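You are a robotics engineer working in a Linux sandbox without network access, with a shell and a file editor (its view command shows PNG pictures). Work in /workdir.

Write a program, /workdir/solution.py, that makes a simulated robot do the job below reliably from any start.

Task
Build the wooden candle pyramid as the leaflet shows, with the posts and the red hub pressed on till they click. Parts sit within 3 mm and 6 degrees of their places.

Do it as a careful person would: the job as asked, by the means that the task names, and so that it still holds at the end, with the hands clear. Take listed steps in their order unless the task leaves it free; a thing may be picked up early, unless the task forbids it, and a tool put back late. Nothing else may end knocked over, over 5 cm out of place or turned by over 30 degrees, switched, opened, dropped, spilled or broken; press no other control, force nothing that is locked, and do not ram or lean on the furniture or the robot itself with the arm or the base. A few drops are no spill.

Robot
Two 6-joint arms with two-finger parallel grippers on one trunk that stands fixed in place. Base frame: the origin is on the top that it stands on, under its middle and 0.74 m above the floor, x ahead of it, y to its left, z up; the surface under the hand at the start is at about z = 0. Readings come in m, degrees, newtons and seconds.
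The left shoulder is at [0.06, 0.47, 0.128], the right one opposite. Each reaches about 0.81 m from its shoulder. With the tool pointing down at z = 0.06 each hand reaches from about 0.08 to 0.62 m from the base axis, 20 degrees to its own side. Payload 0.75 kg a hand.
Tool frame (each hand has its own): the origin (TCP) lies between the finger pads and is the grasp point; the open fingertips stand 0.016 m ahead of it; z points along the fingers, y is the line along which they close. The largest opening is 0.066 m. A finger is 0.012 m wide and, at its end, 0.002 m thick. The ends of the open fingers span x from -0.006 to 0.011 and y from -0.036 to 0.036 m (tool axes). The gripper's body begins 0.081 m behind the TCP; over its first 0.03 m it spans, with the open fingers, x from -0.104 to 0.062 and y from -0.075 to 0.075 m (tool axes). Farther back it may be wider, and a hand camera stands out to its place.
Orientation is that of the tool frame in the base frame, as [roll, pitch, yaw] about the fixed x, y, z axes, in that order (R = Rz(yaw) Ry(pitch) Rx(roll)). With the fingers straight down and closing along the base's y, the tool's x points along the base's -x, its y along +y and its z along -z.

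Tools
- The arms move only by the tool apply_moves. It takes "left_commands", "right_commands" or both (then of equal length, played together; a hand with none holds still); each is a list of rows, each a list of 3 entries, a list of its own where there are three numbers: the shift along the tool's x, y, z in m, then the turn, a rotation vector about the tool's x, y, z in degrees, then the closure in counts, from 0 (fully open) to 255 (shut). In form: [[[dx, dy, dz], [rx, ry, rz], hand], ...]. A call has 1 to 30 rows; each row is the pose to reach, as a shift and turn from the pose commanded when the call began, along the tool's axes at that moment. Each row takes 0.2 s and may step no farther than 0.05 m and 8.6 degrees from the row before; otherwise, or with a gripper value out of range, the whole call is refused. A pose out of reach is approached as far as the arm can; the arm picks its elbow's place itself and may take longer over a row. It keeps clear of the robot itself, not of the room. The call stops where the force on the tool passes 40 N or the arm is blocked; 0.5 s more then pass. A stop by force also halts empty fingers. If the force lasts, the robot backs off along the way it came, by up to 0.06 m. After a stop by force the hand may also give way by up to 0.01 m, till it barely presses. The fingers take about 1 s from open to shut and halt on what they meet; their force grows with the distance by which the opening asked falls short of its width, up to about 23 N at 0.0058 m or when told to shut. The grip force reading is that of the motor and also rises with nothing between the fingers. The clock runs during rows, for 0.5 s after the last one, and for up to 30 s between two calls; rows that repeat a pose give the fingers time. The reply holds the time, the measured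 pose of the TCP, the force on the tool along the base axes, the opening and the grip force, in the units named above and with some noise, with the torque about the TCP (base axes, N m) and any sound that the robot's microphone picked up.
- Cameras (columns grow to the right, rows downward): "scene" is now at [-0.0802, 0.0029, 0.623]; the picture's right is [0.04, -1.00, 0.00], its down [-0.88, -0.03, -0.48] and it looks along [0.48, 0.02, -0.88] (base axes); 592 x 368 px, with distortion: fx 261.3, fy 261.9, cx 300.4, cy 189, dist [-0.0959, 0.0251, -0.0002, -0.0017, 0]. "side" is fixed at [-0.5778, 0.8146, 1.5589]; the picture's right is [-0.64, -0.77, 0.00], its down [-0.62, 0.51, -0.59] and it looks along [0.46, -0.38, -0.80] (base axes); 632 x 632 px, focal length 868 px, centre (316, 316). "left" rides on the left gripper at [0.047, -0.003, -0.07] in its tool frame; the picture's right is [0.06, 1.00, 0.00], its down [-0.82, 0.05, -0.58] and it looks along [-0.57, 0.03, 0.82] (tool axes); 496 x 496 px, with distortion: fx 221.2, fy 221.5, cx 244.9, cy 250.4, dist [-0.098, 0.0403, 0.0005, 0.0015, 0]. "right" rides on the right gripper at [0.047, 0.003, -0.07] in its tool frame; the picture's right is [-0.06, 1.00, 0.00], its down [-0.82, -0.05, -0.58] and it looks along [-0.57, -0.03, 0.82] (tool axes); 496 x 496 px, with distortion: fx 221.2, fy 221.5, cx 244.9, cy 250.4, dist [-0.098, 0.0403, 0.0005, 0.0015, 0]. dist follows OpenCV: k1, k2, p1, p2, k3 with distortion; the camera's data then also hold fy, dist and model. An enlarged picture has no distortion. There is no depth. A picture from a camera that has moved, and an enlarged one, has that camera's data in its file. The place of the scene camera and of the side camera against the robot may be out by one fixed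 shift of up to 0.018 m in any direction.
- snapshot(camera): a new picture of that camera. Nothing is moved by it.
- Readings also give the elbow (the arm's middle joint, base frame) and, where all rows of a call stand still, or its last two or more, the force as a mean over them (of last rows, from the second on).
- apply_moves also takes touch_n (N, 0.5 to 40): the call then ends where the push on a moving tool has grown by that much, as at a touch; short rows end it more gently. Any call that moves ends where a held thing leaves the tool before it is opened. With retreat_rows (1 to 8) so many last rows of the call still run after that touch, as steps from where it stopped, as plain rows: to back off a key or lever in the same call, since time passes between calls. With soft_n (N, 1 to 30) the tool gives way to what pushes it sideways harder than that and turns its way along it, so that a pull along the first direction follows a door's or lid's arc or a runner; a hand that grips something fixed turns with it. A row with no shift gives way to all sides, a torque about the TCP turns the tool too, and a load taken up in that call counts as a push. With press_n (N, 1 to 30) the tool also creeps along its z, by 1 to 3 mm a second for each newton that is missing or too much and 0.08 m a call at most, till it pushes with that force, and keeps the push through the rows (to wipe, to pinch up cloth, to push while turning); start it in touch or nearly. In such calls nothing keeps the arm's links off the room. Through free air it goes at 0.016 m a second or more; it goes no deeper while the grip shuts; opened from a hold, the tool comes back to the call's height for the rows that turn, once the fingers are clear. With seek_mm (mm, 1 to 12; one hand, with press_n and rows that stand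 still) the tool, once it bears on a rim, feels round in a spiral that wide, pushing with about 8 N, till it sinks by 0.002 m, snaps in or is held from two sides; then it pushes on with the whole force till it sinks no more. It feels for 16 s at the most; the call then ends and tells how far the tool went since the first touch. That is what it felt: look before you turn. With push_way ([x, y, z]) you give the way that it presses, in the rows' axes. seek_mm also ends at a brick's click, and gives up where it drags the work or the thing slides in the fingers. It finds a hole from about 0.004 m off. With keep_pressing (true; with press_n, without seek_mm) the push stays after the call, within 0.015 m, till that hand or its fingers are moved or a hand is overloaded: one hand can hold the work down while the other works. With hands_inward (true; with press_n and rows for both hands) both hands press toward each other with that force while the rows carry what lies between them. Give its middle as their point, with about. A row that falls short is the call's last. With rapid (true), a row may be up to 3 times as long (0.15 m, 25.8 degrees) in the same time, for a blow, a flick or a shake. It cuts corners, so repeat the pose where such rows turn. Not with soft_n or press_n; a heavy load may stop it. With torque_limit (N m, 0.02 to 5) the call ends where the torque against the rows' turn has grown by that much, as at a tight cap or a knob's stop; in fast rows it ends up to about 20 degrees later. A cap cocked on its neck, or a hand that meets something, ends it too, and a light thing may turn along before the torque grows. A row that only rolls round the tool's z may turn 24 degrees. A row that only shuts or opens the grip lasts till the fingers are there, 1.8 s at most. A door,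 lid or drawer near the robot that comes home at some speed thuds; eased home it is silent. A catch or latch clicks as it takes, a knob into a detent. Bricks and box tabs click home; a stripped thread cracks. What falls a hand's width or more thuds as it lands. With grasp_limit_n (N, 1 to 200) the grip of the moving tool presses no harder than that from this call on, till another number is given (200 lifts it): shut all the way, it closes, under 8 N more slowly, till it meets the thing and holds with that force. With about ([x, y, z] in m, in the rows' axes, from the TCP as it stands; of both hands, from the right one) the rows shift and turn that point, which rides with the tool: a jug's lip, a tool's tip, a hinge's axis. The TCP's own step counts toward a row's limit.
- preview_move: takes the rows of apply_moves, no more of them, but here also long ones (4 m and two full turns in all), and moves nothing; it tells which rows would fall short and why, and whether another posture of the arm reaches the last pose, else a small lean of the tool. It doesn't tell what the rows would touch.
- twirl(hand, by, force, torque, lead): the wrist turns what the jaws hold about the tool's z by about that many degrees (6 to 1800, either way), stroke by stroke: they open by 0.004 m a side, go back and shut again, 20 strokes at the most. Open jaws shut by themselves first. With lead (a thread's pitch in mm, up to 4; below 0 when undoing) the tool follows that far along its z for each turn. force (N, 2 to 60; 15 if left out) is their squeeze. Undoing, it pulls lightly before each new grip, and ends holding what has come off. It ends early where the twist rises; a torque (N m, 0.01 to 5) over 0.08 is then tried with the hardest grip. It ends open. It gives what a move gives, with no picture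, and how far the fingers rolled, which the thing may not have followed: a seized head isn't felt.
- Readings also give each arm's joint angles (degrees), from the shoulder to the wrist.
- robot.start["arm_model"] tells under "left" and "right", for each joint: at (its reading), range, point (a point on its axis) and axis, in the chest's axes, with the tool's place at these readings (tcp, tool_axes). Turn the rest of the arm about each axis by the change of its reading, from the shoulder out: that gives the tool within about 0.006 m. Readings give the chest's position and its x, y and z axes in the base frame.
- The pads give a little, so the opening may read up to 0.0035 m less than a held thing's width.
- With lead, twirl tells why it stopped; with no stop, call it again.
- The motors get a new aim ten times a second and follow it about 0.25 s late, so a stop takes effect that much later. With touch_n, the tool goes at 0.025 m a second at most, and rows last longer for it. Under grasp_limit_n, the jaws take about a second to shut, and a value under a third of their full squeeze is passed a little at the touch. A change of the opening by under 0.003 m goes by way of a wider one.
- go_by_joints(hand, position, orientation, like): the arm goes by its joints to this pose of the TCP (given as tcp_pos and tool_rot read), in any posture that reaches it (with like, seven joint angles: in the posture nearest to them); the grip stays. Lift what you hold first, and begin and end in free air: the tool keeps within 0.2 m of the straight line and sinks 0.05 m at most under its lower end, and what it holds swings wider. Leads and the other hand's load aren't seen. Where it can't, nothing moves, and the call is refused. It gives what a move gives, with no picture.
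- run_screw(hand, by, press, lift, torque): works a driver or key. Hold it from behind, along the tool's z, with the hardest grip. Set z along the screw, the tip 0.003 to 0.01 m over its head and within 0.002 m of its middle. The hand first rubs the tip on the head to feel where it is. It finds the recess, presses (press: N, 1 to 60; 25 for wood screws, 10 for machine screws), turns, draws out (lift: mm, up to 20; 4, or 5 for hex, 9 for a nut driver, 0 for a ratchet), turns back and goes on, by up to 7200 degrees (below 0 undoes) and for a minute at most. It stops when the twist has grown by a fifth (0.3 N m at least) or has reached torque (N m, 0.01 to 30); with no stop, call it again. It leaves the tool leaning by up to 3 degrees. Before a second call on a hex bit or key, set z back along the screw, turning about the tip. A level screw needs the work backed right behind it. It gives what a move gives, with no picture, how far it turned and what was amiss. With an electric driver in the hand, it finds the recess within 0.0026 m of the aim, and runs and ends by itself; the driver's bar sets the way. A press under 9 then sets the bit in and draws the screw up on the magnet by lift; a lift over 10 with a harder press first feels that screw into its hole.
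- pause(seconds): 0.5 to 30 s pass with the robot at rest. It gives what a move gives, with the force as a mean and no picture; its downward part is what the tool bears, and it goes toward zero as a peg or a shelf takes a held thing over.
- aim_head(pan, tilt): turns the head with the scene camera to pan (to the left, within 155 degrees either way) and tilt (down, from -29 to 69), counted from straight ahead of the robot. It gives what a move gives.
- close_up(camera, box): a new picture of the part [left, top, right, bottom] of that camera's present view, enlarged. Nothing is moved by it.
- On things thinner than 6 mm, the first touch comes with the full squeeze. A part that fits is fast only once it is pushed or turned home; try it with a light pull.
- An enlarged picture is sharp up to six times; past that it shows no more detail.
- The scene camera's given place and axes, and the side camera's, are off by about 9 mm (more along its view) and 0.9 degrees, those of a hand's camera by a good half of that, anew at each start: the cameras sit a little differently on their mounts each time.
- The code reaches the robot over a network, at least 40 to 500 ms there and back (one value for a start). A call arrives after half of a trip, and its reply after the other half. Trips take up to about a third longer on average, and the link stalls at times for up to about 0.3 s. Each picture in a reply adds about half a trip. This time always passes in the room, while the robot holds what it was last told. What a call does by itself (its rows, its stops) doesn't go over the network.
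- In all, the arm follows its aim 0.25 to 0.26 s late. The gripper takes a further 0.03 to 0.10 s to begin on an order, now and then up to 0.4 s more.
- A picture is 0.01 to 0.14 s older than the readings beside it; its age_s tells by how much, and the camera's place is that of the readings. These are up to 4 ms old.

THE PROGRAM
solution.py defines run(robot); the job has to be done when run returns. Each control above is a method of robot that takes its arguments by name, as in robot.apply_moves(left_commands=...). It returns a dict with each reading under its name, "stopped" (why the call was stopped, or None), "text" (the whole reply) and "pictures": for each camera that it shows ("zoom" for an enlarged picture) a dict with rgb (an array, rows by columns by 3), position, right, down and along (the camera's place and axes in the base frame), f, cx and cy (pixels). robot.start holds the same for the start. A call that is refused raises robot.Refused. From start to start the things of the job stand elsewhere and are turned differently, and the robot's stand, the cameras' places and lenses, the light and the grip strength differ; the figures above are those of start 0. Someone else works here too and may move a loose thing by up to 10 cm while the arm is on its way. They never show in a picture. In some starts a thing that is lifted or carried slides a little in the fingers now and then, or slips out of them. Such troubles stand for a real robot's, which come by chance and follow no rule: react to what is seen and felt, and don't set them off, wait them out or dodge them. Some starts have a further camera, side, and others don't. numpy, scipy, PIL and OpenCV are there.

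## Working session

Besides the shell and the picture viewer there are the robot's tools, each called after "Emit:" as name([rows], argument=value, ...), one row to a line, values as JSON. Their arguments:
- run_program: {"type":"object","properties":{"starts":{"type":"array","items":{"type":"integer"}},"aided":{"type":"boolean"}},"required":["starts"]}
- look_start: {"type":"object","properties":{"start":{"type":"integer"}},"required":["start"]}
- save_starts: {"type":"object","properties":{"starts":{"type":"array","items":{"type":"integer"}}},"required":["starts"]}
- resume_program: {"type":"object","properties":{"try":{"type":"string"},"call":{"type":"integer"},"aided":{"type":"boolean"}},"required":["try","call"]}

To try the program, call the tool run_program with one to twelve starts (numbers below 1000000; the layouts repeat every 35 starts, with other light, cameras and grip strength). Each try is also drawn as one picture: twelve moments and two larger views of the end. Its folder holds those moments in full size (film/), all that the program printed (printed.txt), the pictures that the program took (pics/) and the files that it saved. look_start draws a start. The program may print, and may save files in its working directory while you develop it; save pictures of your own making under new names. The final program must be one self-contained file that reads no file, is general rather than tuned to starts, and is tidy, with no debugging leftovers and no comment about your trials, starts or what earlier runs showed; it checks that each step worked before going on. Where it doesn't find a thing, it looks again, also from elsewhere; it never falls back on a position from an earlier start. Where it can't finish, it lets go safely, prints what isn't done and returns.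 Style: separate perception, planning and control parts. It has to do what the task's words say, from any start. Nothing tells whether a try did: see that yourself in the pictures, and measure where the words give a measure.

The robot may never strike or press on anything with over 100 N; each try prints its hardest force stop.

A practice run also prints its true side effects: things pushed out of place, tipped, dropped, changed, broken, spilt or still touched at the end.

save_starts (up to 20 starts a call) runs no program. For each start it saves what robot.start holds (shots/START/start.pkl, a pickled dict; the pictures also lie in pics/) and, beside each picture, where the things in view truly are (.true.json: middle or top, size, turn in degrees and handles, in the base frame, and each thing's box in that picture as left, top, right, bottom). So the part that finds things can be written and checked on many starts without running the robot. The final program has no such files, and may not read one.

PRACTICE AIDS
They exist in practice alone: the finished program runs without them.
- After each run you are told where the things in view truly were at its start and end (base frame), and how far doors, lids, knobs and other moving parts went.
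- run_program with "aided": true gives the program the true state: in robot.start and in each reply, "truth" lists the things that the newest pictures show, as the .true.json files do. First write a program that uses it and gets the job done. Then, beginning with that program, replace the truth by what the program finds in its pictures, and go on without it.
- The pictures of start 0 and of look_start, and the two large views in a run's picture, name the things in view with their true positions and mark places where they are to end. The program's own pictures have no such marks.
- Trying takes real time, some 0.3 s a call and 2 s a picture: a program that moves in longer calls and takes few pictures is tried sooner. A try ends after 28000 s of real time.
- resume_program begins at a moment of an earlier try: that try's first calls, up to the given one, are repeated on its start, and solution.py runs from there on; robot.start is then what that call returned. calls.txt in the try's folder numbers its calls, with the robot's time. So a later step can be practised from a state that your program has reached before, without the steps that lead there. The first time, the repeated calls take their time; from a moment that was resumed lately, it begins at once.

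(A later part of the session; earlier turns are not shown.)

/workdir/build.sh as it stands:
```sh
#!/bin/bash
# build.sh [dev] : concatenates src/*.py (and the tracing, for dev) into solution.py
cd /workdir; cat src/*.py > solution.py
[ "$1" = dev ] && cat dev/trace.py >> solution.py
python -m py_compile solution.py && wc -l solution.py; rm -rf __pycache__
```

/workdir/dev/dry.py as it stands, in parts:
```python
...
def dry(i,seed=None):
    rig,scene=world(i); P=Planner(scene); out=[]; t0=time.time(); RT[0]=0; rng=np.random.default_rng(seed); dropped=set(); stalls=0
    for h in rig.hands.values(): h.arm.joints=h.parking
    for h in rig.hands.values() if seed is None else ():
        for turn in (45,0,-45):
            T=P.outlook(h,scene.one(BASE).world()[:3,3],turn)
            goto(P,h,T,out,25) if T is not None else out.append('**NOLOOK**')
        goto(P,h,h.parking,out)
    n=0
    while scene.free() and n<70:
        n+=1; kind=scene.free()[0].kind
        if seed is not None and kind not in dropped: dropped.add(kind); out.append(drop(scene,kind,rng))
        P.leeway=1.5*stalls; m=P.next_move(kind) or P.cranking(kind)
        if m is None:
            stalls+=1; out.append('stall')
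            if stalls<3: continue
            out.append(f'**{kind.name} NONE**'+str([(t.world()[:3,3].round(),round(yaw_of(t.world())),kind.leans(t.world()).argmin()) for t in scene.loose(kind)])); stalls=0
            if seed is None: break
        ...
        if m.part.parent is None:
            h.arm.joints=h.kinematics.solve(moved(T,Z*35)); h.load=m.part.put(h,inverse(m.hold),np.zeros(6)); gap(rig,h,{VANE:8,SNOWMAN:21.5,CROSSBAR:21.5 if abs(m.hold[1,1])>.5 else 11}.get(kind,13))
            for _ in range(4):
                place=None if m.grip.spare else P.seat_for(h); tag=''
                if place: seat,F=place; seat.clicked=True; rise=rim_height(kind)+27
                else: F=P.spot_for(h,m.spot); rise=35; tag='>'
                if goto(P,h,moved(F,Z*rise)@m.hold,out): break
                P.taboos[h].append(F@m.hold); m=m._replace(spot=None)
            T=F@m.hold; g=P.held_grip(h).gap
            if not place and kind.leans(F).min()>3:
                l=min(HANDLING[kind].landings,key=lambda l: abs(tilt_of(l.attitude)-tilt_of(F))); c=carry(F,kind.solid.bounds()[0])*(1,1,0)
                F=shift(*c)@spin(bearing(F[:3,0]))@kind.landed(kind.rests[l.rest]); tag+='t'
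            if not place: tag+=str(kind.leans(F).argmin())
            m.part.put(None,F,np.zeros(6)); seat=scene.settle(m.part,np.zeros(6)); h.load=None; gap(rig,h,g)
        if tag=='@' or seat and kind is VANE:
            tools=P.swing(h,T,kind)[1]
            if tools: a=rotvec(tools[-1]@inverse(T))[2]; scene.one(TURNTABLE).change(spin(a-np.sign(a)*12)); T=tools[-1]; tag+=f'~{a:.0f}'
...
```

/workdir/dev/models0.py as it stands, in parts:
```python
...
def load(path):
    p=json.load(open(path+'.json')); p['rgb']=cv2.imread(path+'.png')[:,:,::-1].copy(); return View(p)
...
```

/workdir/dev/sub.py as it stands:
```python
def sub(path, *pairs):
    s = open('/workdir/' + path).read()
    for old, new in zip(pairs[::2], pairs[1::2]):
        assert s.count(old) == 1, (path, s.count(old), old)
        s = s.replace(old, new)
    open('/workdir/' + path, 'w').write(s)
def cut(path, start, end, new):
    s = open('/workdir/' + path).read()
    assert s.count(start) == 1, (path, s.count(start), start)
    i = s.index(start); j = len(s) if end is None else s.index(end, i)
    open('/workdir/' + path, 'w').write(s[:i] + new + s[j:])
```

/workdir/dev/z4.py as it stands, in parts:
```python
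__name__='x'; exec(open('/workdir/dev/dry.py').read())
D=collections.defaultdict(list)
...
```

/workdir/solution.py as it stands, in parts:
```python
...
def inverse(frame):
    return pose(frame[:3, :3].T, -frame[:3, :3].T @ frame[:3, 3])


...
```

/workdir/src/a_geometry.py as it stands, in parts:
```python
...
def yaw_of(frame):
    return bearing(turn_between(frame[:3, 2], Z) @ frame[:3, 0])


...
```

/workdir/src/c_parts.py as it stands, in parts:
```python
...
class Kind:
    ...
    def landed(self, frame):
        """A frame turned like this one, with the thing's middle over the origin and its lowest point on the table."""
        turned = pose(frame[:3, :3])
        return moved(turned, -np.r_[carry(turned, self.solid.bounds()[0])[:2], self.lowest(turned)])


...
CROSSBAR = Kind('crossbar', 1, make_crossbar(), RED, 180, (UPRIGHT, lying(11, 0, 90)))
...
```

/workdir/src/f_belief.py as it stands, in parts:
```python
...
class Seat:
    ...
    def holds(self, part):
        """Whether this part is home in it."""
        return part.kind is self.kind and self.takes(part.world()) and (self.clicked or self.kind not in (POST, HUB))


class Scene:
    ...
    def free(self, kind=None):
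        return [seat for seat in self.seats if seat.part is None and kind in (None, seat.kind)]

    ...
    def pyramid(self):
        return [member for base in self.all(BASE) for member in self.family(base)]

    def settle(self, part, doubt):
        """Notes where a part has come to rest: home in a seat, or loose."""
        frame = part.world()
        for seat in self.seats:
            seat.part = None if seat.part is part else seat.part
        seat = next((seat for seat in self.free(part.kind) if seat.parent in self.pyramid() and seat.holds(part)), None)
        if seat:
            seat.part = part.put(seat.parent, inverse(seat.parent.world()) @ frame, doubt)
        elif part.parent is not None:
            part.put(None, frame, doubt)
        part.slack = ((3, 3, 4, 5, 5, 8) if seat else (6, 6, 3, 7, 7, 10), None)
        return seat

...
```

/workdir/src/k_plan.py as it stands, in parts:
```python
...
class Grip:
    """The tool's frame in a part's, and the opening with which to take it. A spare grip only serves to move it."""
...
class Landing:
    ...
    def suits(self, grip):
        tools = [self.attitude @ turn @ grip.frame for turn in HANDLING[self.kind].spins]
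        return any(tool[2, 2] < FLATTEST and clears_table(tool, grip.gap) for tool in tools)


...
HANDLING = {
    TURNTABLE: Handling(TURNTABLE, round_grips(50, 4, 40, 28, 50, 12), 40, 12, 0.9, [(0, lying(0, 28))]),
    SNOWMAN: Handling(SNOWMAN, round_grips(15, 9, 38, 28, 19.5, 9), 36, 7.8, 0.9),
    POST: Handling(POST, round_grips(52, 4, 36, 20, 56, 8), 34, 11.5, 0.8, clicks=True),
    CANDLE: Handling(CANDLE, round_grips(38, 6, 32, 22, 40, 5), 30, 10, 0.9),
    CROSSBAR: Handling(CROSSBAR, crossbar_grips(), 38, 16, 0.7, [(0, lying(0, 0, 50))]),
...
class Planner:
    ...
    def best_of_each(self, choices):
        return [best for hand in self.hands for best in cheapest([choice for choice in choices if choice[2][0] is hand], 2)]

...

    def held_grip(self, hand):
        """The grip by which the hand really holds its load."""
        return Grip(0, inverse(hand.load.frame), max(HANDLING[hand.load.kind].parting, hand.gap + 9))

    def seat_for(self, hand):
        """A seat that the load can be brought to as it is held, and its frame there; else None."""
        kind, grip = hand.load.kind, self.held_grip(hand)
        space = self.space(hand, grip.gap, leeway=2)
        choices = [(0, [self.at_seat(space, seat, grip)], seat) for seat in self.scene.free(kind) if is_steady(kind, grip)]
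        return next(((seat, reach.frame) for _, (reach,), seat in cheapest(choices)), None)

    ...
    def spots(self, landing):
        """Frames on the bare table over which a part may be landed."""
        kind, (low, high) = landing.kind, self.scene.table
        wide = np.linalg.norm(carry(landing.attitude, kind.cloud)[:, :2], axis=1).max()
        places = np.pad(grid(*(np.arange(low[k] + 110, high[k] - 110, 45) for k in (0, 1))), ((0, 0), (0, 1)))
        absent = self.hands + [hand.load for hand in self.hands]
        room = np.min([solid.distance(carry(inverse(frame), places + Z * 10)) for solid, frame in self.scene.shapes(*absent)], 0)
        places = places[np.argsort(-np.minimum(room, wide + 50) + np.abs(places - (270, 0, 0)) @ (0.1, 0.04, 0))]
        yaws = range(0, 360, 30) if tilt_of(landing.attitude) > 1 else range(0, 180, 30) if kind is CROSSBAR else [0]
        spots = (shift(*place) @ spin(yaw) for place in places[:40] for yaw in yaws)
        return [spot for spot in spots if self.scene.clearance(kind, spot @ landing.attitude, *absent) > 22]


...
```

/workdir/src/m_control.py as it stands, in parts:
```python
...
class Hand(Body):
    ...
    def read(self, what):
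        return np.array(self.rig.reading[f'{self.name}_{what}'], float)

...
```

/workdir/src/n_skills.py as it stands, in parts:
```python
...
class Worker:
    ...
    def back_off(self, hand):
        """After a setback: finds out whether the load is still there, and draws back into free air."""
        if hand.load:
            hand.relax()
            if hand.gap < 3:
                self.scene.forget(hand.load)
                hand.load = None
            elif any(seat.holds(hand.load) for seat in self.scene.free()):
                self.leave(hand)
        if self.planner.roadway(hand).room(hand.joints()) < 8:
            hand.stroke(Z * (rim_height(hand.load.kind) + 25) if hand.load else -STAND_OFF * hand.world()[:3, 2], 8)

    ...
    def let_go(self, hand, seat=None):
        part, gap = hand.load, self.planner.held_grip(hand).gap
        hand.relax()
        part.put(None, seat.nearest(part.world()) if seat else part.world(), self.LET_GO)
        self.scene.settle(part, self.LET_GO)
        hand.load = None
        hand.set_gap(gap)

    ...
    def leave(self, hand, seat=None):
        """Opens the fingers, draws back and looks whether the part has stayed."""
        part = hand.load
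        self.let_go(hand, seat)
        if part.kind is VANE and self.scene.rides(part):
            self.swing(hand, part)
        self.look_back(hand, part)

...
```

```bash
cd /workdir; export OMP_NUM_THREADS=1; cat > /tmp/c17.py <<'E'
__name__='x'; exec(open('/workdir/dev/dry.py').read())
rig,scene,P=dry(17)
kind=CROSSBAR
picks, fittings = list(P.picks(kind)), list(P.fittings(kind))
print('fit',[(round(c,1),h.name,HANDLING[kind].grips.index(r.grip)) for c,(r,),(h,_) in P.best_of_each(fittings)])
for l in HANDLING[kind].landings:
    sp=P.spots(l); print(l.rest,len(sp),[(s[:2,3].round(),round(yaw_of(s))) for s in sp[:20]])
    able=[p for p in picks if l.suits(p[1][0].grip)]
    print('firsts',[(round(c,1),h.name,HANDLING[kind].grips.index(r.grip)) for c,(r,),(h,_) in P.best_of_each(able)])
print(scene.table)
E
python /tmp/c17.py
```

```text
17 turR2 snoR6 snoR6 snoR13 posR1 posR1 canR0 canR3 stall stall stall **crossbar NONE**[(array([ 66., 343.,  -0.]), 13, np.int64(0))] | 11s routes 4s
fit [(np.float64(0.6), 'left', 3), (np.float64(1.9), 'left', 2), (np.float64(0.6), 'right', 3), (np.float64(1.6), 'right', 2)]
0 240 [(array([ 326., -288.]), 0), (array([ 326., -288.]), 30), (array([ 326., -288.]), 60), (array([ 326., -288.]), 90), (array([ 326., -288.]), 120), (array([ 326., -288.]), 150), (array([ 371., -243.]), 0), (array([ 371., -243.]), 30), (array([ 371., -243.]), 60), (array([ 371., -243.]), 90), (array([ 371., -243.]), 120), (array([ 371., -243.]), 150), (array([ 326., -243.]), 0), (array([ 326., -243.]), 30), (array([ 326., -243.]), 60), (array([ 326., -243.]), 90), (array([ 326., -243.]), 120), (array([ 326., -243.]), 150), (array([ 326., -378.]), 0), (array([ 326., -378.]), 30)]
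firsts [(np.float64(10.3), 'left', 26), (np.float64(10.4), 'left', 15)]
0 480 [(array([ 326., -288.]), 0), (array([ 326., -288.]), 30), (array([ 326., -288.]), 60), (array([ 326., -288.]), 90), (array([ 326., -288.]), 120), (array([ 326., -288.]), 150), (array([ 326., -288.]), 180), (array([ 326., -288.]), -150), (array([ 326., -288.]), -120), (array([ 326., -288.]), -90), (array([ 326., -288.]), -60), (array([ 326., -288.]), -30), (array([ 371., -243.]), 0), (array([ 371., -243.]), 30), (array([ 371., -243.]), 60), (array([ 371., -243.]), 90), (array([ 371., -243.]), 120), (array([ 371., -243.]), 150), (array([ 371., -243.]), 180), (array([ 371., -243.]), -150)]
firsts []
1 480 [(array([ 326., -288.]), 0), (array([ 326., -288.]), 30), (array([ 326., -288.]), 60), (array([ 326., -288.]), 90), (array([ 326., -288.]), 120), (array([ 326., -288.]), 150), (array([ 326., -288.]), 180), (array([ 326., -288.]), -150), (array([ 326., -288.]), -120), (array([ 326., -288.]), -90), (array([ 326., -288.]), -60), (array([ 326., -288.]), -30), (array([ 371., -243.]), 0), (array([ 371., -243.]), 30), (array([ 371., -243.]), 60), (array([ 371., -243.]), 90), (array([ 371., -243.]), 120), (array([ 371., -243.]), 150), (array([ 371., -243.]), 180), (array([ 371., -243.]), -150)]
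firsts []
(array([ -53.56, -622.62,   -0.  ]), array([747.59, 589.33,   0.  ]))
```

```bash
cd /workdir; export OMP_NUM_THREADS=1; python - <<'E'
exec(open('/workdir/dev/sub.py').read())
sub('src/k_plan.py', """        places = places[np.argsort(-np.minimum(room, wide + 50) + np.abs(places - (270, 0, 0)) @ (0.1, 0.04, 0))]
""", """        places = places[np.argsort(-np.minimum(room, wide + 50) + np.abs(places - (270, 0, 0)) @ (0.1, 0.04, 0))]
        zones = (cdist(places, [hand.kinematics.shoulder for hand in self.hands]) < 590) @ (1, 2)
        places = np.vstack([places[zones == zone][:count] for zone, count in ((3, 24), (1, 8), (2, 8))])
""", "for place in places[:40] for yaw", "for place in places for yaw",
'''"""Frames on the bare table over which a part may be landed."""''', '''"""Frames on the bare table over which a part may be landed, in the reach of both hands or of either."""''')
E
cat > /tmp/c17.py <<'E'
__name__='x'; exec(open('/workdir/dev/dry.py').read())
rig,scene,P=dry(17)
kind=CROSSBAR
for l in HANDLING[kind].landings:
    print(l.rest, [i for i,g in enumerate(HANDLING[kind].grips) if l.suits(g)])
E
python /tmp/c17.py
```

```text
17 turR2 snoR6 snoR6 snoR13 posR1 posR1 canR0 canR3 croL24>0 croL3 hubR2 vanL5~65 vanL5~70 vanL5~75 vanL15>0 vanL4~70 vanL15>0 vanL4~-50 vanL-6@~-110 vanR16>0 vanR4 | 23s routes 7s
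0 [0, 1, 2, 3, 4, 5, 6, 7, 8, 9, 10, 11, 12, 13, 14, 15, 16, 17, 18, 19, 20, 21, 22, 23, 24, 25, 26, 27, 28, 29, 30, 31, 32, 33, 34]
0 [36, 39, 42, 45, 48, 51]
1 [35, 36, 37, 38, 39, 40, 41, 42, 43, 44, 45, 46, 47, 48, 49, 50, 51, 52]
```

```bash
cd /workdir; export OMP_NUM_THREADS=1; python - <<'E'
exec(open('/workdir/dev/sub.py').read())
sub('src/k_plan.py', '''    def held_grip(self, hand):
        """The grip by which the hand really holds its load."""
        return Grip(0, inverse(hand.load.frame), max(HANDLING[hand.load.kind].parting, hand.gap + 9))
''', '''    def held_grip(self, hand, seated):
        """The grip by which the hand really holds its load, with the opening that lets it go in a seat or on the table."""
        return Grip(0, inverse(hand.load.frame), HANDLING[hand.load.kind].parting if seated else hand.gap + 14)
''', """        kind, grip = hand.load.kind, self.held_grip(hand)
        space = self.space(hand, grip.gap, leeway=2)
        choices""", """        kind, grip = hand.load.kind, self.held_grip(hand, True)
        space = self.space(hand, grip.gap, leeway=2)
        choices""", "kind, grip = hand.load.kind, self.held_grip(hand)\n", "kind, grip = hand.load.kind, self.held_grip(hand, False)\n")
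sub('src/n_skills.py', "self.planner.held_grip(hand).gap", "self.planner.held_grip(hand, seat is not None).gap",
"""            elif any(seat.holds(hand.load) for seat in self.scene.free()):
                self.leave(hand)
""", """            elif seat := self.scene.seat_of(hand.load):
                self.leave(hand, seat)
""")
sub('src/f_belief.py', """        seat = next((seat for seat in self.free(part.kind) if seat.parent in self.pyramid() and seat.holds(part)), None)
        if seat:
""", """        seat = self.seat_of(part)
        if seat:
""", """    def settle(self, part, doubt):
""", """    def seat_of(self, part):
        \"\"\"The free seat in which the part is home, if any.\"\"\"
        return next((seat for seat in self.free(part.kind) if seat.parent in self.pyramid() and seat.holds(part)), None)

    def settle(self, part, doubt):
""")
sub('dev/dry.py', "g=P.held_grip(h).gap", "g=P.held_grip(h,bool(place)).gap", "while scene.free() and n<70", "while scene.free() and n<50")
E
python --version; cat > dev/names.py <<'E'
"""crude static check: unknown global names and attributes that are defined nowhere"""
import ast, builtins, sys, symtable
src=open('/workdir/solution.py').read(); tree=ast.parse(src)
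top=symtable.symtable(src,'s','exec'); G={s.get_name() for s in top.get_symbols() if s.is_assigned() or s.is_imported()}|set(dir(builtins))|{'JOB'}
used=set()
def walk(t):
    for s in t.get_symbols():
        if s.is_global() and s.is_referenced():
            used.add(s.get_name())
            if s.get_name() not in G: print('unknown',s.get_name(),'in',t.get_name())
        if t.get_type()=='function' and s.is_local() and not s.is_referenced() and not s.is_parameter() and s.get_name()!='_' and not any(s.get_name() in [x.get_name() for x in c.get_symbols()] for c in t.get_children()): print('unused local',s.get_name(),'in',t.get_name())
    for c in t.get_children(): walk(c)
walk(top)
print('unused globals',sorted(s.get_name() for s in top.get_symbols() if (s.is_assigned() or s.is_imported()) and s.get_name() not in used))
defs={n.name for n in ast.walk(tree) if isinstance(n,ast.FunctionDef)}; stored={n.attr for n in ast.walk(tree) if isinstance(n,ast.Attribute) and isinstance(n.ctx,ast.Store)}
cl={t.id for c in ast.walk(tree) if isinstance(c,ast.ClassDef) for a in c.body if isinstance(a,ast.Assign) for t in ast.walk(a) if isinstance(t,ast.Name)}
loads={n.attr for n in ast.walk(tree) if isinstance(n,ast.Attribute) and isinstance(n.ctx,ast.Load)}
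import numpy as np, cv2, itertools, functools, scipy.ndimage
lib=set().union(*map(dir,(np,np.ndarray,np.linalg,cv2,itertools,functools,scipy.ndimage,list,dict,set,str)))
print('attrs unknown',sorted(loads-defs-stored-cl-lib))
names={n.id for n in ast.walk(tree) if isinstance(n,ast.Name) and isinstance(n.ctx,ast.Load)}
print('never read',sorted((defs|stored|cl)-loads-names))
print('long lines',[i+1 for i,l in enumerate(src.split('\n')) if len(l)>130])
E
./build.sh; python dev/names.py; (timeout 550 python dev/dry.py drop1 0 1 2 > /tmp/dry_a.txt 2>&1 &) ; timeout 550 python dev/dry.py drop1 3 4 5; cat /tmp/dry_a.txt
```

```text
Python 3.13.15
2414 solution.py
unused local ring in corners
unused local angle in make_vane
unused local length in search
unused local mine in search
unused local theirs in search
unused local reach in __init__
unused local eye in others
unused local points in measure_turning
unused local view in doubts
unused local lean in detours
unused local bend in detours
unused local peg in vane_grips
unused local rests in next_move
unused local hand in best_of_each
unused local lies in onward
unused local grips in onward
unused local frame in genexpr
unused local space in seat_for
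unused local facing in swing
unused local space in cranking
unused local zones in spots
unused local pinch in slides
unused local aim in move
unused local lead in stroke
unused globals ['CUP_FLOOR', 'HUB_TOP', 'SLOT_RING', 'VANE_SEAT', 'run']
attrs unknown ['Counter', 'Refused', 'as_euler', 'as_matrix', 'as_rotvec', 'at', 'equations', 'from_euler', 'from_matrix', 'hand', 'itemgetter', 'neighbors', 'simplices', 'spot', 'start', 'suppress']
never read ['agreement']
long lines [1710]
3 [turntable r1] turR14>0 turL0 [snowman r1] snoR5 snoR6 snoR21>1 snoR19>0 snoL3 [post r1] posR1 posR16>0 posR1 [candle r1] canR1 canR20>1 canL15>0 canR0 [crossbar r1] croL17>t0 croR3 [hub r1] hubR3 [vane r1] vanL5~-5 vanL8~80 vanL14>0 vanR4~-5 vanL15>0 vanL5~50 vanL17>0 vanL6~85 vanL20>0 vanL6 | 74s routes 7s
4 [turntable r1] turR15>0 turL1 [snowman r1] snoR6 snoR6 snoR21>0 snoL4 [post r1] posR1 posR16>0 posR2 [candle r1] canR1 canR16>0 canL1 [crossbar r1] croL21>t0 croL7 [hub r1] hubR4 [vane r2] vanL5~-5 vanL7~75 vanL15>0 vanL5~70 vanL16>0 vanL5~75 vanL19>0 vanL5~70 vanL14>2 vanL16>t1 vanL19>0 vanL5 | 44s routes 13s
5 [turntable r1] turR14>0 turL1 [snowman r1] snoL5 snoR5 snoR21>1 snoR19>0 snoR4 [post r1] posR1 posR16>0 posL0 [candle r1] canL0 canR20>0 canL1 [crossbar r1] croL20>t0 croL3 [hub r1] hubR2 [vane r2] vanL5~-50 vanL6~-70 vanL15>0 vanL5~-75 vanL14>0 vanR4 vanL17>0 vanL5~-75 vanL15>2 vanL17>t1 vanL20>0 vanL5 | 52s routes 13s
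0 [turntable r1] turR16>0 turL0 [snowman r1] snoR5 snoR6 snoR21>0 snoL6 [post r1] posR0 posL14>0 posL0 [candle r1] canR0 canR18>0 canL1 [crossbar r1] croL16>t0 croL3 [hub r2] hubR16>t0 hubR0 [vane r2] vanL5~5 vanL7~-75 vanL8~-70 vanL14>0 vanR4~-30 vanL15>0 vanL5~-55 vanL18>t1 vanR19>0 vanR5 | 45s routes 10s
1 [turntable r1] turR13>0 turL0 [snowman r1] snoR6 snoR6 snoR-7@~120 snoL-2@~65 stall stall stall **snowman NONE**[(array([ 179., -349.,   13.]), -177, np.int64(1))] [post r1] posR1 posR16>0 posR1 [candle r1] canR3 canR16>0 canL0 [crossbar r1] croL17>t0 croR3 [hub r2] hubR15>t0 hubR0 [vane r2] vanL6~-35 vanL11~-85 vanL14>0 vanR4~-25 vanL14>0 vanR4 vanL15>0 vanR4 vanL17>t1 vanL21>0 vanL6 | 53s routes 9s
```

```bash
cd /workdir; sleep 20; cat /tmp/dry_a.txt | tail -1; pkill -f dry.py; ./build.sh dev; mkdir -p bak; rm -rf bak/src_ctx6; cp -r src bak/src_ctx6
```

```text
1 [turntable r1] turR13>0 turL0 [snowman r1] snoR6 snoR6 snoR-7@~120 snoL-2@~65 stall stall stall **snowman NONE**[(array([ 179., -349.,   13.]), -177, np.int64(1))] [post r1] posR1 posR16>0 posR1 [candle r1] canR3 canR16>0 canL0 [crossbar r1] croL17>t0 croR3 [hub r2] hubR15>t0 hubR0 [vane r2] vanL6~-35 vanL11~-85 vanL14>0 vanR4~-25 vanL14>0 vanR4 vanL15>0 vanR4 vanL17>t1 vanL21>0 vanL6 | 53s routes 9s
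2527 solution.py
```

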